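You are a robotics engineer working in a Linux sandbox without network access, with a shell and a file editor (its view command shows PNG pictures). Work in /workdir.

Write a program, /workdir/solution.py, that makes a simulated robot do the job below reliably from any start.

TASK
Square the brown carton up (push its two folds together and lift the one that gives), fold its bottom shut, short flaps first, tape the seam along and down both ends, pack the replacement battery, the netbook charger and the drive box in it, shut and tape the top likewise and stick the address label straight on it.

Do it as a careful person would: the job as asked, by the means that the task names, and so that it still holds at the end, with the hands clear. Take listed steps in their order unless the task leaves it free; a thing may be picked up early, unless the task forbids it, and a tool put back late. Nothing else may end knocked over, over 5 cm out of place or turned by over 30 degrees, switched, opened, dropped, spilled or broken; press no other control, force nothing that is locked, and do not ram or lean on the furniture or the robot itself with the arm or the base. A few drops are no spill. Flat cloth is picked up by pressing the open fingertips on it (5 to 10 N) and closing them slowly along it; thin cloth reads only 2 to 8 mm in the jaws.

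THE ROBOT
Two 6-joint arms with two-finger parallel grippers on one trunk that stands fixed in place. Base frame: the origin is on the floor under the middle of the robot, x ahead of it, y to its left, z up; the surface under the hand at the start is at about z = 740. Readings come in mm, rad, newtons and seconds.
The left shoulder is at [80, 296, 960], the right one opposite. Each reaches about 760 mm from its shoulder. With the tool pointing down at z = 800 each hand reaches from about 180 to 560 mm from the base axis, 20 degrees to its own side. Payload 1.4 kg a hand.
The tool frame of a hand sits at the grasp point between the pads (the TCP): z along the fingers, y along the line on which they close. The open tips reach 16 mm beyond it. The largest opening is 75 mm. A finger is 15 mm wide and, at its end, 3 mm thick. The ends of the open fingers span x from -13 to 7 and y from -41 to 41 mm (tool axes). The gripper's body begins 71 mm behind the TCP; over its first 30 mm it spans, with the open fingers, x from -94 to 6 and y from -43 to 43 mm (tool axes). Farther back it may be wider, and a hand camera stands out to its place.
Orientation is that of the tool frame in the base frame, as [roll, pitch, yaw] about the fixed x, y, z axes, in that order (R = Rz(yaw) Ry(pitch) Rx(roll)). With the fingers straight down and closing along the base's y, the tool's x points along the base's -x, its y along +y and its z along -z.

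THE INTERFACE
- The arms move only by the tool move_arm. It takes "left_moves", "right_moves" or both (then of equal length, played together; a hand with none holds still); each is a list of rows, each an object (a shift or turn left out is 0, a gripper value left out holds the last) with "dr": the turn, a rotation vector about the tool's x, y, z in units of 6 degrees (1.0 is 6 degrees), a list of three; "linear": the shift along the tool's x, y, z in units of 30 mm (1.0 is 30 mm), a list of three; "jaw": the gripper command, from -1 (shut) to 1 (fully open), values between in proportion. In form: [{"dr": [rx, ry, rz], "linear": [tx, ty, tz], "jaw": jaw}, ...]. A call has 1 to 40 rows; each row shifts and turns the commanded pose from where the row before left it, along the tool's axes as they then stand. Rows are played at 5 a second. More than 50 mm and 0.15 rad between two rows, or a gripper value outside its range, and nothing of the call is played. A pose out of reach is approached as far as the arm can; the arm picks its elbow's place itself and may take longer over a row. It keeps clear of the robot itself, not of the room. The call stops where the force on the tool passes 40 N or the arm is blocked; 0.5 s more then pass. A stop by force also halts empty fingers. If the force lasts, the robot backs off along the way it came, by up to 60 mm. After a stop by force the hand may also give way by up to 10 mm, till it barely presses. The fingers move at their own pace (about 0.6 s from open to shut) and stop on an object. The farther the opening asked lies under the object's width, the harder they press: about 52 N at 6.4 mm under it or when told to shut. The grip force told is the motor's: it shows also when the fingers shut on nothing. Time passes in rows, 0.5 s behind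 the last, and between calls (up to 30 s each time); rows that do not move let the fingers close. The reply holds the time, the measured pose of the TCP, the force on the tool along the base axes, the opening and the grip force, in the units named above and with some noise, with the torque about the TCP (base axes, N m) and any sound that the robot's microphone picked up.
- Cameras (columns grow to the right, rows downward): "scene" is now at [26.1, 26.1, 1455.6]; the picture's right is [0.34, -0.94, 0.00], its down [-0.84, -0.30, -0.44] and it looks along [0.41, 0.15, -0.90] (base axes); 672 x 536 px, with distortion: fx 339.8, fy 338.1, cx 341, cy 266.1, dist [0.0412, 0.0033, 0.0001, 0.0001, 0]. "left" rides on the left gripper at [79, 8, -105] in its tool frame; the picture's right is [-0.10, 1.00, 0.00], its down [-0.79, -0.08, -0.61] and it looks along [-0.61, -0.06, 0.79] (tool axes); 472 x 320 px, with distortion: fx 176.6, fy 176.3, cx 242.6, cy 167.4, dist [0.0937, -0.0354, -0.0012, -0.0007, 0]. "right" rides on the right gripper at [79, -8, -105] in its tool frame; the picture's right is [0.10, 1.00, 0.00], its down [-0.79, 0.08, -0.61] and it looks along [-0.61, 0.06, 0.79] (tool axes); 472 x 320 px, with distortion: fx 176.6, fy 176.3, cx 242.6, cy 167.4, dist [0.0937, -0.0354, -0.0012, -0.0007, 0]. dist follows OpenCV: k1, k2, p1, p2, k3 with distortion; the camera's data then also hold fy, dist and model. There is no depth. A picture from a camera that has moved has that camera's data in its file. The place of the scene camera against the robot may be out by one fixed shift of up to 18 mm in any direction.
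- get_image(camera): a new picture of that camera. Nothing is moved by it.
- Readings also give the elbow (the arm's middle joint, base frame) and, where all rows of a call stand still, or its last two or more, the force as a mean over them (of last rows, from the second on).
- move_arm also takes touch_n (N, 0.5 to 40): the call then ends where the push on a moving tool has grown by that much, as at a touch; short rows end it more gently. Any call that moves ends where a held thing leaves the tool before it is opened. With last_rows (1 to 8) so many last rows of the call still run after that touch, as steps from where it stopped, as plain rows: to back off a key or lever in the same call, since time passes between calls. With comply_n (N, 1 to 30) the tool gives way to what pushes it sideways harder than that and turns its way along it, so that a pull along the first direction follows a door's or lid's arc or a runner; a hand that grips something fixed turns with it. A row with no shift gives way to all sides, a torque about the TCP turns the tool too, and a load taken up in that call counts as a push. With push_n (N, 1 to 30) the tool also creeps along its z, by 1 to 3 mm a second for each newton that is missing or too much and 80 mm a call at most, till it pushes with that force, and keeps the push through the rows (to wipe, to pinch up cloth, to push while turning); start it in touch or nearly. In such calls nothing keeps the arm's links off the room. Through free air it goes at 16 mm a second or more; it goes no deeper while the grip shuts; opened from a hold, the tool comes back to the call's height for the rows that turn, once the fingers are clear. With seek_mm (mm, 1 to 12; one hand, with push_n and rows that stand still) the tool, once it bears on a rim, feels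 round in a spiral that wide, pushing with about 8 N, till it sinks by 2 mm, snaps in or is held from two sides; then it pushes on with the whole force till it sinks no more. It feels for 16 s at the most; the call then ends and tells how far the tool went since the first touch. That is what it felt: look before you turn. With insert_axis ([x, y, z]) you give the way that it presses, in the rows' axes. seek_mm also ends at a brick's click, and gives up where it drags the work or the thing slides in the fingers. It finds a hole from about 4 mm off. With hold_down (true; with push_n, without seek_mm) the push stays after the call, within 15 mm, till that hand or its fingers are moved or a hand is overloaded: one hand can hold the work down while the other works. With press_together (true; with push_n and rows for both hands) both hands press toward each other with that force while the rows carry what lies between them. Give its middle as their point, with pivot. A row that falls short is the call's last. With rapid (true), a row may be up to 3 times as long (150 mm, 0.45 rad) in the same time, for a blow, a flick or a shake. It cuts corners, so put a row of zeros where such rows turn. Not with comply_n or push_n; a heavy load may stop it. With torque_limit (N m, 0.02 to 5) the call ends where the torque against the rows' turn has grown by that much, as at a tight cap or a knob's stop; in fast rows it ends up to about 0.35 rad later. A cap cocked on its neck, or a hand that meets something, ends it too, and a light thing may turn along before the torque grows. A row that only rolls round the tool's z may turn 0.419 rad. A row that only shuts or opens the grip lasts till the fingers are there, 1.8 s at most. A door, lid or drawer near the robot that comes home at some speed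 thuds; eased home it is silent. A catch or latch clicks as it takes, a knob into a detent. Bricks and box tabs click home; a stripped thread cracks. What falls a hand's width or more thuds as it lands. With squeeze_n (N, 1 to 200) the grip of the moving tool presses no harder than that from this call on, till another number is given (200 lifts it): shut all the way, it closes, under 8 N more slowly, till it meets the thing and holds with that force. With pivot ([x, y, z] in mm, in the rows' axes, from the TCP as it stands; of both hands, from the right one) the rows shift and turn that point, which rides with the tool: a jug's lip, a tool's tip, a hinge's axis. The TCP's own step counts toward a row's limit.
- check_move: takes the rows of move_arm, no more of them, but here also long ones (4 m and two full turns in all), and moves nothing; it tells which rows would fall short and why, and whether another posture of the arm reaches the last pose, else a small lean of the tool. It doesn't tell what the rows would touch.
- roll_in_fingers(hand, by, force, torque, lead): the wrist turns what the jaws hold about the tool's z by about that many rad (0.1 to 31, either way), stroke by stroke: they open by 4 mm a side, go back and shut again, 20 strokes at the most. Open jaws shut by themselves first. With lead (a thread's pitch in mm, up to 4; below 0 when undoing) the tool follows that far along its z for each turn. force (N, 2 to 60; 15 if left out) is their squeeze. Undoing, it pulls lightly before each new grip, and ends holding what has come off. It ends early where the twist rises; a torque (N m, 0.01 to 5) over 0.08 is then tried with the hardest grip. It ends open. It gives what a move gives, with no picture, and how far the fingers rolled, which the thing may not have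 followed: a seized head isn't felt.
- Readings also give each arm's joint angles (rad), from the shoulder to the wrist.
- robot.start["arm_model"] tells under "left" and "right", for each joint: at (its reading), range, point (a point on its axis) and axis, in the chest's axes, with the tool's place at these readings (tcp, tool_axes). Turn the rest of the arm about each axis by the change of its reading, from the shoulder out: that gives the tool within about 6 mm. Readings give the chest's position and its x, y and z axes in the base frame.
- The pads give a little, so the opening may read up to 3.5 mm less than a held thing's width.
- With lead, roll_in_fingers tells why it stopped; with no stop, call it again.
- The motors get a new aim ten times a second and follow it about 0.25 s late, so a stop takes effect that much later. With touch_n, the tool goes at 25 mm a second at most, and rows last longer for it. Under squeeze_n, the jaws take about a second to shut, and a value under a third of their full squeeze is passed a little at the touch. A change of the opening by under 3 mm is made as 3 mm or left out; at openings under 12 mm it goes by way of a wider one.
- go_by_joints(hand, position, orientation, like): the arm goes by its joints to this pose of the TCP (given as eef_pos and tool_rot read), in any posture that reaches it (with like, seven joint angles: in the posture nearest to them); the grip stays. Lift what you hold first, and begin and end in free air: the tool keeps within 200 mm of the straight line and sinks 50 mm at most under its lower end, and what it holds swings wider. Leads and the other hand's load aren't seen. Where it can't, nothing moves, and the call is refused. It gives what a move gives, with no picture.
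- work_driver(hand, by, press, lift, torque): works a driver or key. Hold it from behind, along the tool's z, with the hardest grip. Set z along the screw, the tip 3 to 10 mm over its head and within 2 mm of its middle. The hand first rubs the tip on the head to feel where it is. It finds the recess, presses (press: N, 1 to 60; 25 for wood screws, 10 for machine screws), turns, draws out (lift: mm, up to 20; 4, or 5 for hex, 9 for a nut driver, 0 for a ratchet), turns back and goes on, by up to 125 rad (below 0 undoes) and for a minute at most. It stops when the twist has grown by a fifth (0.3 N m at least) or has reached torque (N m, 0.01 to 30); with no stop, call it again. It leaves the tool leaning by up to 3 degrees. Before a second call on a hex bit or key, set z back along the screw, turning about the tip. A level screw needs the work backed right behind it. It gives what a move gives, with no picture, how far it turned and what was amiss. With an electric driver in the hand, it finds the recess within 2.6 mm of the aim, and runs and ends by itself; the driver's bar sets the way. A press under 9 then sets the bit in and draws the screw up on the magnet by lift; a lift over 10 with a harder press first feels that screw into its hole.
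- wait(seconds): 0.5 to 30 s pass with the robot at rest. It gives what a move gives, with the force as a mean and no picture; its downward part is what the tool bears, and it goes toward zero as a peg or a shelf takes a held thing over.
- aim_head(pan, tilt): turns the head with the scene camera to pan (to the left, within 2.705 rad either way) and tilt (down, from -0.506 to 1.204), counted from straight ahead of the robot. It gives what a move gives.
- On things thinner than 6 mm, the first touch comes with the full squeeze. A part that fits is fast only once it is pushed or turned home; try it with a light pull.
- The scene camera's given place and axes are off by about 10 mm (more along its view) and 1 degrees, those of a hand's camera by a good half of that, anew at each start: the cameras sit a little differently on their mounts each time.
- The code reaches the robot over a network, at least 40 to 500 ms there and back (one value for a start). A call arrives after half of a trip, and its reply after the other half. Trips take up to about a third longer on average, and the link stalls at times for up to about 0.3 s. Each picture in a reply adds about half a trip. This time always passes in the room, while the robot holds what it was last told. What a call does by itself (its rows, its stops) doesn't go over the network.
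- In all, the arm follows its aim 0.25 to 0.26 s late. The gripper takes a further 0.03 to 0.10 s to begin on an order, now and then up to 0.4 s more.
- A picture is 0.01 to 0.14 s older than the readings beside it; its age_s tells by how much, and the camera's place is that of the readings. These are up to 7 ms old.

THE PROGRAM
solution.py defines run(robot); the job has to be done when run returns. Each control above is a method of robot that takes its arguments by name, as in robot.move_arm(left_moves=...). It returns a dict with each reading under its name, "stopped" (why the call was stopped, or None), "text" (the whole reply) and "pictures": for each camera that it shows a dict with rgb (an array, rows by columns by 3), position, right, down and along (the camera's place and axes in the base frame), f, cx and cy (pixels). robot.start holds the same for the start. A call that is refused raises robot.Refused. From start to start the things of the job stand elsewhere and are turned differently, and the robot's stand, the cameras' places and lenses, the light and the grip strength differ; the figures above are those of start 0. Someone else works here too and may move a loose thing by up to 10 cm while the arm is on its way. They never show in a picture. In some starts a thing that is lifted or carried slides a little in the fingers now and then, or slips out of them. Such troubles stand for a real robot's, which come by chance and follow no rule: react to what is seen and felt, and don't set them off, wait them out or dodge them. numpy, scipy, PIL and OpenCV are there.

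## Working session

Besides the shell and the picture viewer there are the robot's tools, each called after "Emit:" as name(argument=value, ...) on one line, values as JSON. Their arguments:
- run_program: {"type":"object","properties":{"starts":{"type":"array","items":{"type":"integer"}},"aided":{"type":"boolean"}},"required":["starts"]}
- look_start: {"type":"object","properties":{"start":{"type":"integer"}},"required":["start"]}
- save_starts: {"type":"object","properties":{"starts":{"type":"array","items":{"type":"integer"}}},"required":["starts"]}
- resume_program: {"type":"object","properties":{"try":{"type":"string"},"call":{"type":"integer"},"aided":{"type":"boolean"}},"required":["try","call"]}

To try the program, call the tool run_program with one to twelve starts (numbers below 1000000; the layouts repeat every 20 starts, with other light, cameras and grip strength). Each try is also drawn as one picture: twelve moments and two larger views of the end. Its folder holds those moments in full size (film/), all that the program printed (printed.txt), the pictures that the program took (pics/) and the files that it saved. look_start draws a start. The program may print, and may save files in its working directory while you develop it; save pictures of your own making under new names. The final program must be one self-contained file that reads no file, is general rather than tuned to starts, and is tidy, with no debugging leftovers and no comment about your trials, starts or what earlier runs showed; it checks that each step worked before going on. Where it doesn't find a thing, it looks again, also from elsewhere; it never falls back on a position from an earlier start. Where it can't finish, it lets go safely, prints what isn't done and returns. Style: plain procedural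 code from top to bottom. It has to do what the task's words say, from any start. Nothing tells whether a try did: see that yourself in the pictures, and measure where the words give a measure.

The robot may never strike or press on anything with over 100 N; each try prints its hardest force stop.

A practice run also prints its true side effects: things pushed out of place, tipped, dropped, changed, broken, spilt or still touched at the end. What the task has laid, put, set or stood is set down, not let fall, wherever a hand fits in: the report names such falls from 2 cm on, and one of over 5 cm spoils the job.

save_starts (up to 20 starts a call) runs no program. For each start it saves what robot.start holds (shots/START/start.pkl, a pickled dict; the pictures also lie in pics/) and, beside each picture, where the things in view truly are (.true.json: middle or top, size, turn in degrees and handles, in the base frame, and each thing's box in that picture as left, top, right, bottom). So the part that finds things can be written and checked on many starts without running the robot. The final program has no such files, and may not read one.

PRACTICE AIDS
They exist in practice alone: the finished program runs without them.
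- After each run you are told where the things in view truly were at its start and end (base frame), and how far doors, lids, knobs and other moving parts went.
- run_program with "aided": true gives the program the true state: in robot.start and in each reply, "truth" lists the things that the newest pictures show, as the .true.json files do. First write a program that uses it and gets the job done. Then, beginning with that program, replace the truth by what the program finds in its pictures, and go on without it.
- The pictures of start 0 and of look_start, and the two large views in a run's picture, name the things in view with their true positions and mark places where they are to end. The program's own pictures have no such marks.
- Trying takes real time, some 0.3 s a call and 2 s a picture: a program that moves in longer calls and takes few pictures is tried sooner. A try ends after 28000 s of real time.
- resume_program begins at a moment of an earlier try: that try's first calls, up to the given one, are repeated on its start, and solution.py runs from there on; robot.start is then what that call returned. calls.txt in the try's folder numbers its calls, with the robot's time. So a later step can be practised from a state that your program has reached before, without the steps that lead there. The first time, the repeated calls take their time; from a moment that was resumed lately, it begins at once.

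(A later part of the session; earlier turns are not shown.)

```bash
cd /workdir; cat src/room.py src/main.py src/debug.py; cat exp/whole.py mk.sh
```

```text
# ---------------------------------------------------------------- keeping clear of things

HAND = np.array([(-12, 22, -86, 26), (-12, -22, -86, 26), (-72, 22, -86, 26), (-72, -22, -86, 26), (-44, 0, -125, 36),
                 (20, 0, -128, 10), (48, 0, -124, 10), (90, 0, -112, 21)], float)     # balls: tool x, y, z, radius
FINGER = np.array([(0, 2, 10, 6), (-4, 3, -3, 8), (-10, 5, -20, 12), (-16, 8, -38, 16), (-10, 14, -58, 17),
                   (-40, 10, -60, 15)], float)
CHEST = part((0, 0, 820), (160, 425, 80), UNSEEN)
NECK = part((0, 0, 1200), (45, 45, 300), UNSEEN, 30)
PARKED = vec(-0.95, 0.0, 1.25, 1.2, np.pi / 2, 0)
NOBODY = np.array([[0, 0, -999, 1.0]])


def hand_balls(jaw, holds=()):
    """Balls that cover the fingers (the first twelve), what they hold and the hand, in the tool's axes."""
    finger = FINGER + vec(0, jaw / 2, 0, 0)
    return np.vstack([finger, finger * vec(1, -1, 1, 1), np.reshape(holds, (-1, 4)), HAND])


def balls_at(pose, balls):
    return with_radii(pose[0][..., None, :] + balls[:, :3] @ back(pose[1]), balls[:, 3])


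def body(arm, q, jaw=None, holds=None):
    """The balls of the hand, and then those of the arm."""
    p, R, pts, axes = forward(arm.side, q + arm.cal[:6])
    hand = hand_balls(arm.jaw if jaw is None else jaw, arm.holds if holds is None else holds)
    shoulder, elbow, wrist, knuckle = (pts[..., i, :] for i in (1, 2, 3, 4))
    along = (245 * (wrist - elbow) + 60 * np.cross(axes[..., 2, :], wrist - elbow)) / (245 ** 2 + 60 ** 2)
    links = [knuckle, knuckle + axes[..., 4, :] * (50 if arm.side == "left" else -50), elbow]
    links += [wrist - along * d for d in range(0, 251, 50)] + [elbow + (shoulder - elbow) * u for u in (0.25, 0.5)]
    middles = np.concatenate([p[..., None, :] + hand[:, :3] @ back(R), np.stack(links, -2)], -2) + arm.cal[6:9]
    return with_radii(middles, np.r_[hand[:, 3], 40, 36, 55, [42] * 6, 45, 45])


def corner_gap(a, b):
    return np.where((a > 0) & (b > 0), np.sqrt(a * a + b * b), np.maximum(a, b))


def box_gap(balls, box):
    """Each ball's distance from a part."""
    x, y, z = np.moveaxis(np.abs((balls[..., :3] - box[0]) @ box[1]) - box[2], -1, 0)
    return corner_gap(corner_gap(x + box[4], y + box[4]) - box[4], z) - balls[..., 3]


def ball_gap(a, b):
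    """Each of the balls a's distance from the nearest of the balls b."""
    square = (a[..., :3] ** 2).sum(-1)[..., None] + (b[..., :3] ** 2).sum(-1)[..., None, :] - 2 * a[..., :3] @ back(b[..., :3])
    return (np.sqrt(np.maximum(square, 0)) - b[..., None, :, 3]).min(-1) - a[..., 3]


def thing_gap(balls, thing, state=None):
    return np.min([box_gap(balls, piece) for piece in parts_of(thing, state)], axis=0)


def imagined(arm, **changes):
    return SimpleNamespace(**{**vars(arm), **changes})


def other(arm):
    return bot.arms["right" if arm.side == "left" else "left"]


def gaps(balls, partner=NOBODY, skip=()):
    """Each ball's distance from the table, the things on it, the trunk and the other arm."""
    gap = np.minimum(np.minimum(box_gap(balls, CHEST), box_gap(balls, NECK)), ball_gap(balls, partner) - 25)
    if "table" not in skip:
        gap = np.minimum(gap, balls[..., 2] - balls[..., 3] - TABLE)
    for thing in things.values():
        if thing.name not in skip:
            gap = np.minimum(gap, thing_gap(balls, thing))
    return gap


def ease_of(arm, pose, touching=(), partner=None, jaw=None, without=()):
    """How comfortable poses are: the least of their clearance in mm and their joints' room.

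    The fingers and what they hold may be at the things named in touching; those named in without don't count."""
    q, margin = joints_for(arm, *pose)
    ease = np.array(np.degrees(margin) * 1.5 - 50 * (margin < 0))
    balls = body(arm, q[margin >= 0], jaw)
    partner = body(other(arm), other(arm).q) if partner is None else partner
    near = 12 + len(arm.holds)
    gap = np.minimum(gaps(balls[:, :near], partner, touching + without).min(-1), gaps(balls[:, near:], partner, without).min(-1))
    ease[margin >= 0] = np.minimum(ease[margin >= 0], gap)
    return ease[()]


def pressing_ease(arm, pose, push):
    """How well the hand can push with a force: the robot refuses an aim that is near its chest or far from the hand."""
    q = joints_for(arm, *pose)[0]
    aim = q + extra_aim(arm, q, push)
    return np.minimum(box_gap(body(arm, aim, 0), CHEST).min(-1), 45 + 4 * size(push) - size(forward(arm.side, aim)[0] - forward(arm.side, q)[0]))


def joint_steps(vias, step):
    """Joint angles along straight legs from via to via, about step rad apart."""
    legs = []
    for a, b in zip(vias, vias[1:]):
        length = np.abs((b - a) * vec(1.5, 1.5, 1.2, 1, 1, 0.7)).max()
        legs.append(a + (b - a) * eased(int(np.ceil(length / step)) + 1)[:, None])
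    return np.vstack(legs)


def wrist_reach(q):
    """How far the wrist lies ahead of the shoulder's upright axis; the arm can't follow a pose across it."""
    return forward("left", q * vec(0, 1, 1, 1, 1, 1))[2][..., 4, 0] - 60


def route(arm, goal, want=30.0):
    """Joint angles along a way to the goal angles that keeps clear, or None."""
    start = joints_for(arm, *arm.goal)[0]
    partner = body(other(arm), other(arm).q)
    ends = [(q, gaps(body(arm, q), partner)) for q in (start, goal)]
    chance, up = np.random.default_rng(0), vec(0, -0.3, -0.1, 0.1, 0, 0)
    lowest = np.maximum(JOINT_LO + 0.1, vec(-9, -9, 0.45, -9, -9, -9))
    least, best = np.inf, None
    for trial in range(600):
        if trial == 0:
            vias = []
        elif trial < 8:
            vias = [(start + goal) / 2 + up * trial / 2] if trial % 2 else [start + up * trial / 3, goal + up * trial / 3]
        elif trial % 3 == 2 and len(best) > 2:
            vias = [q + chance.normal(0, 0.12, 6) for q in best[1:-1]]
        else:
            vias = [start + (goal - start) * u + up * chance.uniform(0, 2) + chance.normal(0, min(0.15 + trial / 400, 0.7), 6)
                    for u in ((0.5,), (0.15, 0.85))[trial % 2]]
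        vias = [start] + [np.clip(q, lowest, JOINT_HI - 0.1) for q in vias] + [goal]
        qs = joint_steps(vias, 0.09)
        allowed = np.minimum(*[gap - 3 + 25 * np.abs(qs - q).max(1)[:, None] for q, gap in ends])
        lack = max((np.minimum(allowed, want) - gaps(body(arm, qs), partner)).max(), 100 - wrist_reach(qs).min())
        if lack < least:
            least, best = lack, vias
        if least <= trial / 25 and least < want - 8:
            return joint_steps(best, 0.085)
    return None


def travel(arm, pose):
    """Take a hand through free air to a pose."""
    goal, margin = joints_for(arm, *pose)
    for _ in range(3):
        qs = route(arm, goal) if margin > 0 else None
        if qs is None:
            raise Trouble("the %s arm finds no free way" % arm.side)
        stopped = follow((arm, list(zip(*true_pose(arm.side, qs + flex(arm, qs), arm.cal))), np.zeros(3)))
        if not stopped:
            return
        if bot.reply["stopped"]:
            break
    raise Trouble("the %s arm was stopped on its way: %s" % (arm.side, stopped))


def park(*arms):
    for arm in arms:
        if np.abs(arm.q - PARKED).max() > 0.15:
            travel(arm, true_pose(arm.side, PARKED, arm.cal))

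# ---------------------------------------------------------------- the job

def plan_places():
    bot.work, bot.grip = work_place()


def square_up():
    for force in (21, 25, 28):
        if things["carton"].model is not MODELS["carton"]:
            return
        place = squaring_place()
        clear(placed_balls(place, squaring_space()))
        if apart(place, things["carton"].state) > 0:
            slide("carton", place, [vec(x, y, 9) for x in (0, 70, 140) for y in (-25, 25)], 75)
        opened = open_carton(force)
        locate("carton")
        if opened:
            return
    raise Trouble("the carton does not open")


def stand_on_end():
    carton = things["carton"]
    if carton.model is lying and not stand_up(bot.work if carton.state[3] > 120 else packing_place()):
        raise Trouble("the jaws missed the carton's flap")
    locate("carton")


def shut_short_flaps():
    if not fold_short_flaps():
        raise Trouble("a short flap did not go down")


def shut_long_flaps():
    if not fold_long_flaps():
        raise Trouble("a long flap did not go down")


def ready_the_gun():
    bot.home = turn_gun(ready_place())


def put_the_gun_back():
    turn_gun(bot.home)


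STEPS = (("plan the work", plan_places), ("square the carton up", square_up), ("stand it bottom up", stand_on_end),
         ("fold the bottom's short flaps", shut_short_flaps), ("fold the bottom's long flaps", shut_long_flaps),
         ("lay the tape gun ready", ready_the_gun), ("tape the bottom", tape), ("tip the carton over", tip_over),
         ("stand it upright", stand_on_end), ("pack it", pack), ("fold the top's short flaps", shut_short_flaps),
         ("fold the top's long flaps", shut_long_flaps), ("tape the top", tape), ("put the tape gun back", put_the_gun_back),
         ("stick the label on", label))


def let_go():
    """Bring both hands clear, after putting what they hold back where it came from."""
    for arm in bot.arms.values():
        arm.point = TIP
        if not arm.held and arm.jaw < 5 and 0.5 < arm.width < 9:
            set_jaw(arm, 20)
        here = pose_of(arm)
        if gaps(body(arm, arm.q)).min() < 20:
            let_off(arm, Z * 35 - here[1][:, 2] * 25)
        arm.holds = arm.holds if arm.held else ()
    for arm in sorted(bot.arms.values(), key=lambda arm: bool(arm.held)):
        if arm.held:
            put_down(arm, arm.held.state)
        park(arm)


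def attempt(step):
    """Do a step, from a fresh look at the table, and try it again if it goes wrong. Tells whether it is done."""
    for _ in range(3):
        try:
            look_round()
            step()
            return True
        except (Trouble, bot.robot.Refused) as trouble:
            print("Trouble:", trouble)
        with suppress(Trouble, bot.robot.Refused):
            let_go()
    return False


def run(robot):
    connect(robot)
    try:
        survey()
    except (Trouble, robot.Refused) as trouble:
        print("Nothing is done:", trouble)
        return
    for k, (_, step) in enumerate(STEPS):
        if not attempt(step):
            print("Not done:", "; ".join(name for name, _ in STEPS[k:]))
            return
    print("The carton is packed, taped and labelled.")

import pickle,os,copy,time
np.set_printoptions(precision=1,suppress=True,linewidth=170)
DBG=SimpleNamespace(T={},n=0,aid=False)
NAMES={'battery':'replacement battery','charger':'netbook charger','drive box':'drive box','feeder':'label feeder','gun':'red tape gun','leaflet':'carton leaflet','carton':'brown carton'}
_call=call
_print=print
LOG=open('log.txt','a',buffering=1)
def print(*a):
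    _print(*a,file=LOG)
    if str(a[0]).startswith(('Trouble','Not','The carton')) or getattr(DBG,'loud',0): _print(DBG.n,*a)
def steps_from(k,last=99):
    for i,(name,step) in list(enumerate(STEPS))[k:last+1]:
        print('=====',i,name,'t',bot.reply.get('clock'))
        if not attempt(step): return print('Not done',i,name)
        cshow('done',DBG.aid); checkpoint(str(i+1))
    print('The carton is done')
def whole(robot):
    connect(robot); DBG.aid='truth' in robot.start
    for t in robot.start.get('truth') or []: DBG.T[t['name']]=t
    survey(); errs(); print(bot.table,{n:t.state.round() for n,t in things.items()}); checkpoint('survey'); steps_from(0)
def call(name,**args):
    r=_call(name,**args); DBG.n+=1
    for t in r.get('truth') or []: DBG.T[t['name']]=t
    for k in r:
        if k not in bot.robot.start and 'allow a turn' not in k and 'mean' not in k and 'hardest' not in k and k not in('taken','stops so far') and 'stopped in' not in k: print(f'  [{DBG.n}] {k}: {str(r[k])[:160]}')
    if r.get('stopped'): print(f'  [{DBG.n}] STOP',r['stopped'][:200])
    return r
def world(): return dict(arms={h:dict(vars(a)) for h,a in bot.arms.items()},T=DBG.T,n=DBG.n,bot={k:v for k,v in vars(bot).items() if k not in('robot','reply','arms')},
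    things={n:{**vars(t),'model':t.model.__name__ if callable(t.model) else None if t.model is MODELS.get(n) else t.model} for n,t in things.items()})
def set_world(d):
    for h,a in bot.arms.items(): vars(a).update(d['arms'][h])
    vars(bot).update(d['bot']); DBG.T=d['T']; DBG.n=d['n']; things.clear()
    for n,t in d['things'].items(): things[n]=SimpleNamespace(**{**t,'model':globals()[t['model']] if isinstance(t['model'],str) else t['model'] or MODELS.get(n)})
def keep(r,cam,tag):
    p=r['pictures'][cam]; cv2.imwrite(tag+'.png',p['rgb'][:,:,::-1]); pickle.dump(dict(p=p,truth=r.get('truth'),**world()),open(tag+'.pkl','wb'))
def snap(cam,tag): keep(call('get_image',camera=cam),cam,tag)
_view_from=view_from
def view_from(reply,camera):
    if bot.robot and 'stopped' in reply: keep(reply,camera,'v%03d_%s'%(DBG.n,camera))
    return _view_from(reply,camera)
def checkpoint(name,**extra):
    pickle.dump(dict(extra=extra,**world()),open(f'ck_{name}.pkl','wb')); print(f'== checkpoint {name} call {DBG.n}')
def restore(robot,path):
    L,R=connect(robot); d=pickle.load(open('/workdir/runs/'+path+'.pkl','rb')); set_world(d); take_readings(robot.start)
    return L,R,d['extra']
def angles(): return ' '.join('%s:%d'%(''.join(w[0] for w in n.split()[2:]),t['now']) for n,t in sorted(DBG.T.items()) if 'now' in t and abs(t['now'])>2.5 and not n.endswith(('back wall','right wall')) and not ('bottom' in n and t['now']>88))
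def cpose():
    T=DBG.T; f=np.array(T['brown carton']['centre']); b=T['brown carton back wall']; n=-unit(b['axis']); v=f-np.array(b['centre']); v=unit(v-n*(v@n))
    return (f+np.array(b['centre']))/2, np.column_stack([np.cross(v,n),v,n])
def cshow(tag='',fresh=False):
    if fresh: call('get_image',camera='scene')
    if 'brown carton' not in DBG.T: return print(f'#{DBG.n} {tag}')
    c,C=cpose(); t=DBG.T['brown carton']; print(f'#{DBG.n} {tag} c',c.round(),t['yaw'],'n',(C[:,2]*100).round().astype(int),angles())
def tshow(name,tag=''):
    t=DBG.T.get(NAMES[name],{}); print(f'#{DBG.n} {tag} {name} true',t.get('centre'),t.get('yaw'),t.get('tilt'),'mine',things[name].state if name in things else None)
def brief(arm,tag=''):
    p,R=pose_of(arm)
    print(f'   {tag} {arm.side[0]} p',p,'err',p-arm.goal[0],np.degrees(rotvec(R@arm.goal[1].T)),'felt',felt(arm),'F',arm.force.round(),'w',arm.width)
def errs():
    print('  ',*['%s%s'%(n[:3],vec(*(t.state[:2]-DBG.T[NAMES[n]]['centre'][:2]),(t.state[2]-DBG.T[NAMES[n]]['yaw']+90)%180-90).round()) for n,t in things.items() if NAMES.get(n) in DBG.T])
def flapshow(arm):
    call('get_image',camera=arm.side); p,R=pose_of(arm); T=DBG.T
    k='brown carton back bottom flap' if things['carton'].state[3]>120 else min(('brown carton back top flap','brown carton front top flap'),key=lambda n:size(T[n]['centre']-p))
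    print('   jaw',arm.jaw,arm.width,'flap in tool',((T[k]['centre']-p)@R).round(),'err',(p-arm.goal[0]).round(),angles())
def heldshow():
    if not DBG.aid: return
    m=DBG.held.model(DBG.held.state[3:]); A=m[0][1]; o=m[0][0]+Z*TABLE-A@vec(35.4,9,29.4); t=DBG.T.get('red tape gun',{}); print('      centre',o+A@vec(0,0,29),'true',t.get('centre'),'z',A[:,2]*100,'roller',o+A@ROLLER,{k:v for k,v in t.items() if k not in('name','box','centre','size')})
def nearest(arm,name='carton'):
    b=body(arm,arm.q,arm.width,()); g=np.array([box_gap(b,p) for p in parts_of(things[name])]); print('     near',*['b%d/p%d:%d'%(k%g.shape[1],k//g.shape[1],g.flat[k]) for k in np.argsort(g,None)[:4]])
def lshow():
    if 'address label' in DBG.T: print('     label',{k:v for k,v in DBG.T['address label'].items() if k not in('name','box')})
def watch(arm,target,tag,far=230,way=None):
    R=tools((0,20,40,60,75),30,30); mp,ma=MOUNT[arm.side]; ray=R@(ma@unit(vec(0,-.3,1))); p=target-ray*far-R@mp
    e=np.minimum(ease_of(arm,(p,R)),25)+(0 if way is None else 20*ray@unit(way)); k=e.argmax(); travel(arm,(p[k],R[k])); call('wait',seconds=.5); snap(arm.side,tag)
def laidshow(arm,name):
    snap(arm.side,'laid_'+name[:3])
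    if DBG.aid: cshow('out'); t=DBG.T[NAMES[name]]; o,F=frame_of(things['carton'].state); print('   true in carton',(t['centre']-o)@F,t['yaw']-things['carton'].state[2],t.get('tilt'))
LEADS=open('leads.txt','a',buffering=1)
def leadlog(arms,reply):
    for arm in arms:
        aim=arm.aim
        p,R=forward(arm.side,arm.q)[:2]; dr=np.degrees(size(rotvec(R.T@aim[1]))); dp=aim[0]-p
        if size(dp)>60 or reply['stopped']: _print(DBG.n,arm.side[0],'dr %.1f dp %.0f'%(dr,size(dp)),dp.round(),np.degrees(inverse(arm.side,*aim)[0]-arm.q),'F',arm.force.round(),'STOP' if reply['stopped'] else '',file=LEADS)
def run(robot): whole(robot)
#!/bin/bash
(for f in $(cat parts.txt); do cat src/$f.py; done; cat src/debug.py "$@") > solution.py
```

```bash
cd /workdir; cat src/handle.py src/square.py
```

```text
# ---------------------------------------------------------------- finding, sliding and carrying things

def refit(view, thing, widest):
    """Fit a thing to a view, looking for it farther and farther off. Tells the share of its edges that fit."""
    expected, found = thing.state.copy(), []
    spread = vec(12, 12, 8, 0.01, 4, 4, 8, 8, 3)[:len(expected)]
    for reach, turns in ((0, ()), (35, np.arange(-20, 21, 4)), (125, np.arange(-48, 49, 6)), (300, np.arange(-90, 90, 7.5))):
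        if reach <= widest and (not found or max(fit for fit, _ in found) < 0.64):
            thing.state = expected.copy()
            if reach:
                search(view, thing, expected[0] + vec(-reach, reach), expected[1] + vec(-reach, reach), expected[2] + turns)
            fit = adjust([view], [thing], [(thing.state, thing.state.copy(), spread)], (8, 5, 3))[0]
            found.append((fit - min(apart(thing.state, expected), 120) / 1500, thing.state))
    fit, thing.state = max(found, key=lambda one: one[0])
    if fit<0.6 or len(found)>1 or not callable(thing.model) and fit<0.7: print('   fit',thing.name,view.camera,*['%.2f'%f for f,_ in found],thing.state)
    if fit < 0.42:
        thing.state = expected
    return fit


def locate(name, camera="scene"):
    """Find a thing anew, also where it has been moved. Tells how far it lay from where it was thought to be."""
    thing = things[name]
    expected = thing.state.copy()
    if camera == "scene" or refit(look(camera), thing, 125) < 0.42:
        park(*[arm for arm in bot.arms.values() if not len(arm.holds)])
        if refit(look("scene"), thing, 300) < 0.42:
            raise Trouble("the %s is not to be seen" % name)
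        if camera != "scene":
            return np.inf
    return apart(thing.state, expected)


def still_there(name):
    """Whether a thing is where it was, as far as it shows past the arms. If not, it is found anew."""
    thing = things[name]
    expected = thing.state.copy()
    refit(look("scene"), thing, 125)
    if apart(thing.state, expected) < 12:
        thing.state = expected
        return True
    locate(name)
    return False


def look_round():
    """See whether things are still where they were, and find those that have been moved or have fallen."""
    park(*bot.arms.values())
    view = look("scene")
    for thing in things.values():
        expected = thing.state.copy()
        if thing.name == "carton":
            refit(view, thing, 125)
        elif refit(view, thing, 0) > 0.5 or refit(view, thing, 125) < 0.6 or apart(thing.state, expected) < 12:
            thing.state = expected
        else: print('moved',thing.name,expected,thing.state)


def apart(a, b):
    """The distance between two states, with a degree counted as 1.5 mm."""
    return size((a[..., :3] - b[..., :3]) * vec(1, 1, 1.5))


def tip_pose(point, R, at=TIP):
    return point - apply(R, at), R


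def backed(pose, by):
    """A pose drawn back along the fingers."""
    return pose[0] - pose[1][..., 2] * by, pose[1]


def raised(pose, by):
    return pose[0] + Z * by, pose[1]


def reach(arm, pose):
    travel(arm, pose)
    settle(arm)


def press(arm, path, push, **options):
    """Follow a path in touch with something."""
    return follow((arm, path, push), learn=False, **options)


def let_off(arm, by):
    """Stop pushing and leave from where the hand has got to."""
    here = pose_of(arm)
    press(arm, [here] * 2 + line(here, (here[0] + by, here[1]), 12), np.zeros(3))


def tools(tilts, turns=30, rolls=30):
    """Tool orientations at these angles from straight down, leaning to all sides and rolled all ways."""
    return np.array([turn(Z, az) @ turn(-Y, tilt) @ turn(Z, roll) @ tool_axes(-Z, X) for tilt in tilts
                     for az in (range(0, 360, turns) if tilt else (0,)) for roll in range(0, 360, rolls)])


def tilt_of(R):
    return np.degrees(np.arccos(np.clip(-R[..., 2, 2], -1, 1)))


def slide(name, goal, spots, jaw, force=5):
    """Slide a thing to a goal state by pressing the fingertips on one of some spots of its top."""
    thing = things[name]
    flat = thing.model is MODELS[name]
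    R = tools((0, 15, 30, 42))
    R = R[np.abs(R[:, 2, 1]) * jaw < 1]
    options = [tip_pose(spot + Z * 7.5 * np.abs(R[:, 2, :1]), R) for spot in spots]
    p, R = (np.concatenate(one) for one in zip(*options))
    for _ in range(3):
        ends = placed(np.array([thing.state[:3], goal[:3]])[:, None], (p, R))
        ease = {side: np.min([ease_of(arm, raised(ends, z), (name, "table"), NOBODY, jaw) for z in (0, 50)], axis=(0, 1)).clip(None, 20) - tilt_of(R) / 8
                for side, arm in bot.arms.items()}
        arm = bot.arms[max(SIDES, key=lambda side: ease[side].max())]
        k = ease[arm.side].argmax()
        if ease[arm.side][k] < -4:
            raise Trouble("the %s is out of reach" % name)
        park(other(arm))
        arm.jaw = jaw
        reach(arm, raised(placed(thing.state, (p[k], R[k])), 50))
        if locate(name, arm.side) > 25 if flat else not still_there(name):
            continue
        start, end = placed(thing.state, (p[k], R[k])), placed(goal, (p[k], R[k]))
        go(arm, *raised(start, 8), step=10)
        press(arm, line(arm.goal, start, 4) + [start] * 2, -Z * force)
        press(arm, line(start, end, 7), (unit(end[0] - start[0] + 1e-6) / 2 - Z) * force)
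        for _ in range(2):
            p_off, R_off = end[0] - pose_of(arm)[0], end[1] @ pose_of(arm)[1].T
            press(arm, line(arm.goal, (arm.goal[0] + p_off * vec(1, 1, 0), turn(Z, np.degrees(rotvec(R_off)[2])) @ arm.goal[1]), 4), arm.push)
        press(arm, [pose_of(arm)] * 2, -Z * force * 0.8)
        let_off(arm, Z * 50)
        thing.state[:3] = goal[:3]; cshow('slid',DBG.aid)
        locate(name, arm.side if flat else "scene")
        if apart(thing.state, goal) < 14:
            break


def item_grips(name, tilts=range(-45, 46, 15), shifts=(0,)):
    """Poses of a hand that holds an item across its width, in the item's frame."""
    flip, tilt, shift = grid_of((1, -1), tilts, shifts).T
    R = turn(Y, tilt) @ tool_axes(-Z, X * flip[:, None])
    height = 4 + 7.5 * np.abs(R[:, 2, 0]) + max(0, 2 * MODELS[name][0][2][2] - 22)
    return tip_pose(np.c_[shift, 0 * shift, height] + R[:, :, 2] * vec(8, 0, 0), R)


def open_for(name):
    return min(75, 2 * MODELS[name][0][2][1] + 20)


def held_balls(model, grip, spacing=28):
    balls = balls_of(model, spacing)
    return np.c_[(balls[:, :3] - grip[0]) @ grip[1], np.full(len(balls), 2.0)]


def grip_seen(arm, name, grip, cameras):
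    """The hand's pose in the frame of what it holds, as some cameras show it: the thing may have slid between the pads."""
    views, (p, R) = [look(camera) for camera in cameras], pose_of(arm)

    def slid(by):
        return shifted(grip, np.r_[grip[1] @ by[:3], grip[1] @ np.radians(by[3:])])

    def model(by):
        at, axes = slid(by)[0], R @ slid(by)[1].T
        return [(p + axes @ (middle - at) - Z * TABLE, axes @ own, *rest) for middle, own, *rest in MODELS[name]]

    thing = SimpleNamespace(model=model, state=np.zeros(9))
    free = [(thing.state, 0, vec(1e-3, 1e-3, 1e-3, 6, 0.7, 5, 0.7, 4, 0.7))] + [(view.nudge, 0, 2 * NUDGE_SPREAD) for view in views]
    fits = adjust(views, [thing], free, (9, 6, 4, 3))
    print('   in hand',name,cameras,np.round(fits,2),thing.state[3:]); DBG.held=thing
    return slid(thing.state[3:]) if max(fits) > 0.4 else grip


def take(arm, name, grip, jaw, width, squeeze, load):
    """Grip a thing. Tells whether it is in the hand; it is not if it had been moved or the jaws missed it."""
    thing = things[name]
    arm.jaw = jaw
    reach(arm, backed(placed(thing.state, grip), 55))
    if locate(name, arm.side) > 20:
        return False
    pose = placed(thing.state, grip)
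    go(arm, *backed(pose, 30), step=10)
    stopped = go(arm, *pose, step=7)
    settle(arm)
    set_jaw(arm, 0, squeeze_n=squeeze)
    print('take',name,arm.side,arm.width)
    if stopped or abs(arm.width - width) > 5:
        set_jaw(arm, jaw)
        go(arm, *backed(pose, 55), step=10, learn=False)
        return False
    arm.holds, arm.load = held_balls(MODELS[name], grip), (load[0], (load[1] - grip[0]) @ grip[1])
    arm.held = SimpleNamespace(name=name, state=things.pop(name).state, grip=grip, jaw=jaw, width=arm.width)
    return True


def set_down(arm, pose, jaw):
    """Lower what the hand holds from a little above a pose till it rests, and open the jaws."""
    go(arm, *raised(pose, 2), step=6, learn=False)
    arm.load = None
    press(arm, [raised(pose, 1), pose, pose], np.zeros(3))
    arm.held, arm.holds = None, ()
    set_jaw(arm, jaw)


def put_down(arm, goal):
    """Lay what the hand holds on the table."""
    held = arm.held
    travel(arm, raised(placed(goal, held.grip), 40))
    pose = placed(goal, grip_seen(arm, held.name, held.grip, (arm.side,)))
    go(arm, *raised(pose, 20), step=8)
    settle(arm)
    set_down(arm, pose, held.jaw)
    new_thing(held.name, *goal)
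    go(arm, *backed(pose, 55), step=10)
    locate(held.name, arm.side); tshow(held.name)


WEIGHTS = {"battery": 3.0, "charger": 1.8, "drive box": 1.3}


def take_item(arm, name, grip):
    half = MODELS[name][0][2]
    return take(arm, name, grip, open_for(name), 2 * half[1] - 1, 14 if name == "drive box" else 35, (WEIGHTS[name], Z * half[2]))


def grip_ease(arm, name, states, grips):
    """The ease of each grip on an item in each state."""
    poses = placed(states[:, None], grips)
    return np.minimum(*[ease_of(arm, pose, ("table",), NOBODY, open_for(name), (name,)) for pose in (poses, backed(poses, 55))])


def fetch_nearer(name):
    """Slide an item that no grip reaches to where one does."""
    now, balls = things[name].state, balls_of(MODELS[name])
    states = now + grid_of(range(-135, 76, 15), range(-75, 76, 15), (0,))
    ease = np.min([np.max([grip_ease(arm, name, states, item_grips(name)).max(1) for arm in bot.arms.values()], axis=0),
                   on_table(placed_balls(states, balls)).min(1) + 20] + [
                   gaps(placed_balls(on_way, balls), skip=(name, "table")).min(1) + 5 for on_way in (states, (states + now) / 2)], axis=0)
    slide(name, states[np.argmax(np.minimum(ease, 20) - apart(states, now) / 20)], [Z * 2 * MODELS[name][0][2][2]], 0)


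def move_item(name, zones, handy=None):
    """Put an item down outside the first of some zones, and outside the others too if there is room.

    With handy, an arm and some grips, it is put where this arm can take it by one of these."""
    grips, balls = item_grips(name), balls_of(MODELS[name], 50)
    for _ in range(5):
        now = things[name].state
        states = grid_of(range(int(bot.table[0]) + 20, 560, 25), range(-400, int(bot.table[1]) - 30, 25), now[2] + np.arange(-90, 91, 22.5))
        spread = placed_balls(states, balls)
        states = states[(gaps(spread, skip=(name, "table")).min(1) > 22) & (on_table(spread).min(1) > -12)]
        if handy:
            states = states[grip_ease(handy[0], name, states, handy[1]).max(1) > 10]
        inside = np.array([item_gap(name, states, zone) < 22 for zone in zones])
        cost = apart(states, now) / 60 + 200 * inside[0] + 7 * inside[1:].any(0) + 3 * inside[1:].sum(0)
        order = np.argsort(cost)[:900]
        options = []
        for arm in bot.arms.values():
            here = np.minimum(grip_ease(arm, name, now[None], grips)[0], 12)
            if here.max() > 2:
                usable = np.flatnonzero(here > 2)
                some = grips[0][usable], grips[1][usable]
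                ease = np.minimum(grip_ease(arm, name, states[order], some), here[usable])
                score = ease - 100 * (ease < 2) - cost[order, None] - tilt_of(some[1]) / 12
                i, k = np.unravel_index(score.argmax(), score.shape)
                options.append((score[i, k], arm, (some[0][k], some[1][k]), states[order[i]]))
        if not options:
            fetch_nearer(name)
            continue
        score, arm, grip, goal = max(options, key=lambda option: option[0])
        print('move',name,round(score),arm.side,now.round(),goal.round(),tilt_of(grip[1]).round())
        if score < -90:
            raise Trouble("no room for the " + name)
        park(other(arm))
        if take_item(arm, name, grip):
            go(arm, *raised(arm.goal, 45), step=10)
            put_down(arm, goal)
            return
    raise Trouble("the %s could not be moved" % name)


def item_gap(name, states, zone):
    """How far an item lies from the low balls of a zone, for each of its states."""
    low = zone[zone[:, 2] - zone[:, 3] < TABLE + 45]
    cells = np.unique((low[:, :2] / 14).round(), axis=0) * 14
    origin, axes = frame_of(states)
    x, y = np.moveaxis(np.abs((cells - origin[:, None, :2]) @ axes[:, :2, :2]) - MODELS[name][0][2][:2], -1, 0)
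    return corner_gap(x, y).min(1)


def clear(*zones):
    """Move the items out of the first zone; the other zones will be needed later."""
    for name in ITEMS:
        if name in things and item_gap(name, things[name].state[None], zones[0])[0] < 10:
            move_item(name, zones)

# ---------------------------------------------------------------- squaring the carton up and standing it on end
# In the frame of the flat or lying carton, x runs from its left fold to its right one and the flaps to be shut next
# point along -y.

CAMERA_NEAR = tool_axes(-Z, -Y)
FOLD_JAW = 50.0
OUTER_TIP = vec(0, -FOLD_JAW / 2, 16)       # the finger that bears on the right fold


def at_left_fold(x, z):
    return tip_pose(vec(x - 113, 0, z), turn(Y, -30) @ CAMERA_NEAR)


def at_right_fold(angle, x=0.0, z=0.0):
    """The right hand at the rising fold, when the end walls stand at an angle."""
    fold = vec(110 + x, 0, z) + 140 * turn(-Y, angle)[:, 0] + np.interp(angle, [0, 90], [0, 3]) * X - np.interp(angle, [20, 90], [0, 4]) * Z
    return tip_pose(fold, turn(Y, np.interp(angle, [20, 90], [18, 3])) @ CAMERA_NEAR, OUTER_TIP)


def pinching(camera_side, hinge, angle):
    """The hand that holds a long flap whose hinge is at a place, with the fingers at an angle down from +y."""
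    return backed((hinge, turn(X, -angle) @ tool_axes(Y, X * camera_side)), 35)


def fork_poses(camera_side, rim):
    """The hand before the lying carton's upper flap, with its jaws round it, closing as the carton tilts, and high up."""
    R = pinching(camera_side, Z, 50)[1]

    def at_edge(jaw):
        """The flap's edge rests on the lower pad, and the carton tilts about its far end as the jaws bend the flap."""
        bend = 50 - np.degrees(np.arctan(max(jaw - 3, 0) / 41))
        hinge = Y * (rim - HALF[2]) + turn(X, -0.9 * max(bend - 15, 0)) @ vec(0, -rim, 144.5)
        return hinge + turn(X, -max(bend, 0)) @ vec(0, -FLAP, -1.5) + turn(X, -50) @ vec(0, 25, jaw / 2), R

    around = raised(at_edge(51), 3)
    return [backed(around, 45), around] + [at_edge(jaw) for jaw in np.linspace(32, 0, 10)] + [
        pinching(camera_side, vec(0, 40, np.hypot(rim, 146) + 30), 56)]


def landing_poses(camera_side, rim):
    """The hand that sets the hanging carton on an edge, lets it come upright about this edge and leaves, in its frame then."""
    arc = [pinching(camera_side, vec(0, -73, 0) + turn(X, 90 - angle) @ vec(0, 144.5, rim), 77) for angle in np.linspace(65, 90, 9)]
    arc = [(p + vec(0, 1.2, 0.5) * k, R) for k, (p, R) in enumerate(arc)]
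    return [raised(arc[0], 34)] + arc + [raised(arc[-1], 50)]


def least_ease(arm, states, poses, jaw, touching=("table",), without=()):
    """The least ease of poses in the carton's frame, for each of its states. The carton and the items don't count."""
    return ease_of(arm, placed(states[:, None], stacked(poses)), touching, NOBODY, jaw, ITEMS + ("carton",) + without).min(1)


def room_for(states, balls):
    """How clear balls in the carton's frame are of what can't be moved, and how many items they meet, for each state."""
    balls = placed_balls(states, balls)
    return (gaps(balls, skip=ITEMS + ("carton", "table")).min(1),
            sum(thing_gap(balls, things[name]).min(1) < 12 for name in ITEMS if name in things))


def squaring_space():
    sides = [part((-135, 0, 30), (25, 25, 30), CARD), part((272, 0, 30), (22, 25, 30), CARD), part((0, 160, 130), (113, 45, 15), CARD)]
    return balls_of(MODELS["carton"][:2] + sides + sum((lying([161, 0, 0, 0, 0, skew]) for skew in (60, 30, 0, -45)), []), 40)


def squaring_place():
    """A place near the flat carton's where it can be squared up and taken by its flap."""
    left, right = bot.arms.values()
    now = things["carton"].state
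    states = now + np.vstack([np.zeros(3), grid_of(range(-120, 121, 15), range(-100, 101, 20), range(-24, 25, 12))])
    clear, in_way = room_for(states, squaring_space())
    ease = np.min([clear + 3, 55 + on_table(placed_balls(states, balls_of(MODELS["carton"][:2], 300))).min(1) * (states[:, 0] < now[0]),
                   least_ease(left, states, [at_left_fold(-8, 2)], 0),
                   least_ease(right, states, [at_right_fold(angle, 6, 8) for angle in (0, 45, 90, 138)], FOLD_JAW),
                   6 + np.maximum(least_ease(right, states, fork_poses(1, 161)[1::3], 58), least_ease(left, states, fork_poses(-1, 161)[1::3], 58))],
                  axis=0)
    score = np.minimum(ease, 14) - 2 * in_way - apart(states, now) / 25 - 3 * (apart(states, now) > 0)
    return states[score.argmax()]


def open_carton(force):
    """Push the folds together and lift the right one, then press the walls over. Tells whether the carton opened."""
    left, right = bot.arms.values()
    carton = things["carton"]
    left.jaw, right.jaw, right.point = 0, FOLD_JAW, OUTER_TIP
    for _ in range(3):
        reach(left, placed(carton.state, at_left_fold(-8, 45)))
        reach(right, placed(carton.state, at_right_fold(0, 8, 45)))
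        if locate("carton", "right") < 20:
            break
    state = carton.state.copy()
    along = frame_of(state)[1][:, 0]

    def both(left_pose, right_pose, force=0.0, hold=0):
        ends = placed(state, left_pose), placed(state, right_pose)
        follow(*[(arm, line(arm.goal, end, 4) + [end] * hold, along * force * way)
                 for arm, end, way in zip((left, right), ends, (1, -1))], learn=False, rest=2)

    def height(arm):
        p, R = pose_of(arm)
        return (p + R @ arm.point)[2] - TABLE

    follow((left, line(left.goal, placed(state, at_left_fold(-7, 15)), 10)), (right, line(right.goal, placed(state, at_right_fold(0, 7, 15)), 10)))
    settle(left, right)
    both(at_left_fold(-7, -7), at_right_fold(0, 7, -8))
    low, high = height(left) + 1.5, height(right) + 8
    both(at_left_fold(-7, low + 3), at_right_fold(0, 7, high + 3))
    both(at_left_fold(-6, low), at_right_fold(0, 6, high))
    settle(left, right, within=1.0)
    for push, lift in ((6, 0), (force - 1, 0), (force, 10), (force, 20)):
        both(at_left_fold(0, low), at_right_fold(0, 0, high + lift), push, 2)
        cshow('lift',DBG.aid)
    last, level = 10, high - 6
    for angle, push, down in ((15, 14, 0), (25, 8, 0), (45, 6, 0), (70, 5, 0), (90, 5, 0.6), (100, 6, 2)):
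        way = frame_of(state)[1] @ unit(unit(-220 * X - 140 * turn(-Y, angle)[:, 0]) - Z * down)
        path = [placed(state, at_right_fold(a, 0, level)) for a in np.arange(last + 2.5, angle + 1, 2.5)]
        follow((left, [left.goal] * len(path), -along * push * (way @ along)), (right, path, way * push), learn=False)
        last = angle
        cshow('th%d'%angle,DBG.aid); brief(right); brief(left)
        if angle == 45 and abs((pose_of(right)[0] - right.goal[0] - pose_of(left)[0] + left.goal[0]) @ along) > 25:
            follow(*[(arm, [pose_of(arm)] * 3, np.zeros(3)) for arm in (left, right)], learn=False)
            go(right, *placed(state, at_right_fold(0, 5, high)), step=6, learn=False)
            for arm, way in ((right, along), (left, -along)):
                let_off(arm, way * 12 + Z * 45)
            return False
    let_off(left, -along * 25 + Z * 40)
    go(left, left.goal[0] - along * 90 + Z * 90)
    press(right, [placed(state, at_right_fold(a, 0, level)) for a in np.arange(102.5, 139, 2.5)], -Z * 5)
    cshow('over',DBG.aid); brief(right)
    call("wait", seconds=3)
    press(right, [placed(state, at_right_fold(a, 0, level)) for a in np.arange(135, 92, -2.5)], -Z)
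    let_off(right, along * 15 + Z * 50)
    right.point = TIP
    new_thing("carton", *state, 161, 0, 0, 0, 0, 0, model=lying)
    return True


def states_between(a, b, step=8.0):
    return a[:3] + (b[:3] - a[:3]) * np.r_[0, eased(int(apart(a, b) / step) + 2)][:, None]


def swept(a, b, half):
    """Balls all over the room that a box on the table takes up on its way from one state to another."""
    return placed_balls(states_between(a, b, 30), balls_of([part(Z * half[2], half, CARD)])).reshape(-1, 4)


def facing(state, goal):
    """The goal, turned by half turns to lie as near as can be to a state."""
    return np.concatenate([goal[:2] + 0 * state[..., :2], state[..., 2:3] + (goal[2] - state[..., 2:3] + 90) % 180 - 90], -1)


def landing(state, rim, wish):
    """How and where the lying carton is best stood up, near a wished state: ease, arm, side of its camera, state."""
    ends = np.vstack([grid_of(range(290, 451, 20), range(-140, 221, 20), 15 * (round(state[2] / 15) + np.arange(-8, 9))), facing(state, wish)])
    footprint = balls_of([part(Z * 30, (113, 73, 30), CARD)], 60)
    room, in_way = room_for(ends, footprint)
    room = np.minimum(room, on_table(placed_balls(ends, footprint)).min(1) - 5)
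    room = np.minimum(room, room_for((ends + state) / 2, balls_of([part(Z * 60, (113, 100, 35), CARD)], 60))[0])
    room = np.minimum(room, box_gap(placed_balls(ends, np.array([(-113, -135, 150, 0), (113, -135, 150, 0)])), CHEST).min(1))
    if rim > 120:
        room = np.minimum(room, folding_ease(ends, rim) - 3)
    cost = apart(ends, facing(ends, wish)) / (80 if rim > 120 else 12) + np.abs(ends[:, 2] - state[2]) / 60 + in_way
    options = []
    for arm in bot.arms.values():
        for camera_side in (1, -1):
            poses = landing_poses(camera_side, rim)
            ease = np.minimum(room, least_ease(arm, state[None], fork_poses(camera_side, rim), 58) + 8)
            ease = np.minimum(ease, least_ease(arm, ends, poses[::3], 42))
            ease = np.minimum(ease, least_ease(arm, (ends + state) / 2, poses[:1], 3))
            score = np.minimum(ease, 12) - cost
            options.append((score.max(), ease[score.argmax()], arm, camera_side, ends[score.argmax()]))
    return max(options, key=lambda option: option[0])[1:]


def forking_place():
    """A place near the lying carton's where its upper flap is in easy reach."""
    now = things["carton"].state
    states = now[:3] + grid_of(range(-120, 121, 20), range(-120, 121, 20), range(-45, 46, 15))
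    ease = np.max([least_ease(arm, states, fork_poses(camera_side, now[3])[::3], 58) for arm in bot.arms.values() for camera_side in (1, -1)], axis=0)
    ease = np.minimum(ease, room_for(states, balls_of(lying(now[3:]), 60))[0])
    return states[np.argmax(np.minimum(ease, 12) - apart(states, now) / 25)]


def with_jaws(arm, path, first, last):
    """Follow a path while the jaws go from one width to another, and go on if the flap rattles between them."""
    widths, done = np.linspace(first, last, len(path)), 0
    arm.jaw = last
    for _ in range(6):
        if not follow((arm, path[done:]), ramp=widths[done], learn=False, rest=2, squeeze_n=200):
            break
        done = max(done, np.argmin([size(p - arm.goal[0]) for p, _ in path]))
    if DBG.aid: flapshow(arm)


def stand_up(wish):
    """Take the lying carton by its upper flap and stand it with this flap on top. Tells whether it worked."""
    carton = things["carton"]
    rim = carton.state[3]
    for _ in range(4):
        ease, arm, camera_side, end = landing(carton.state[:3], rim, wish)
        print('landing',ease,arm.side,camera_side,end)
        if ease < 2:
            slide("carton", forking_place(), [vec(x, 0, 146) for x in (-40, 0, 40)], 75, 3)
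            continue
        clear(swept(carton.state, end, (120, 125, 30)))
        park(other(arm))
        arm.jaw = 60
        reach(arm, placed(carton.state, fork_poses(camera_side, rim)[0]))
        if still_there("carton"):
            break
    else:
        raise Trouble("the lying carton's flap is out of reach")
    state = carton.state[:3] + np.r_[frame_of(carton.state)[1][:2, 0] * 143 * np.sin(np.radians(carton.state[8])), 0]
    before, around, *closing, high = [placed(state, pose) for pose in fork_poses(camera_side, rim)]
    above, *arc, away = [placed(end, pose) for pose in landing_poses(camera_side, rim)]
    go(arm, *before, step=8)
    go(arm, *around, step=8)
    settle(arm)
    with_jaws(arm, line(around, closing[0], 3), 60, 32)
    with_jaws(arm, closing, 32, 0)
    cshow('shut',DBG.aid); print(arm.width)
    if not 1 < arm.width < 8:
        with_jaws(arm, closing[::-1] + [around], 0, 60)
        go(arm, *before, step=8)
        return False
    go(arm, *high, step=6)
    go(arm, *above, step=10)
    settle(arm)
    cshow('hang',DBG.aid)
    go(arm, *arc[0], step=6, learn=False)
    cshow('touch',DBG.aid); brief(arm)
    with_jaws(arm, arc, 8, 42)
    cshow('down',DBG.aid); brief(arm)
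    go(arm, *away, step=10)
    new_thing("carton", *end, rim, 0, 0, 0, 0, 0, model=standing)
    return True
```

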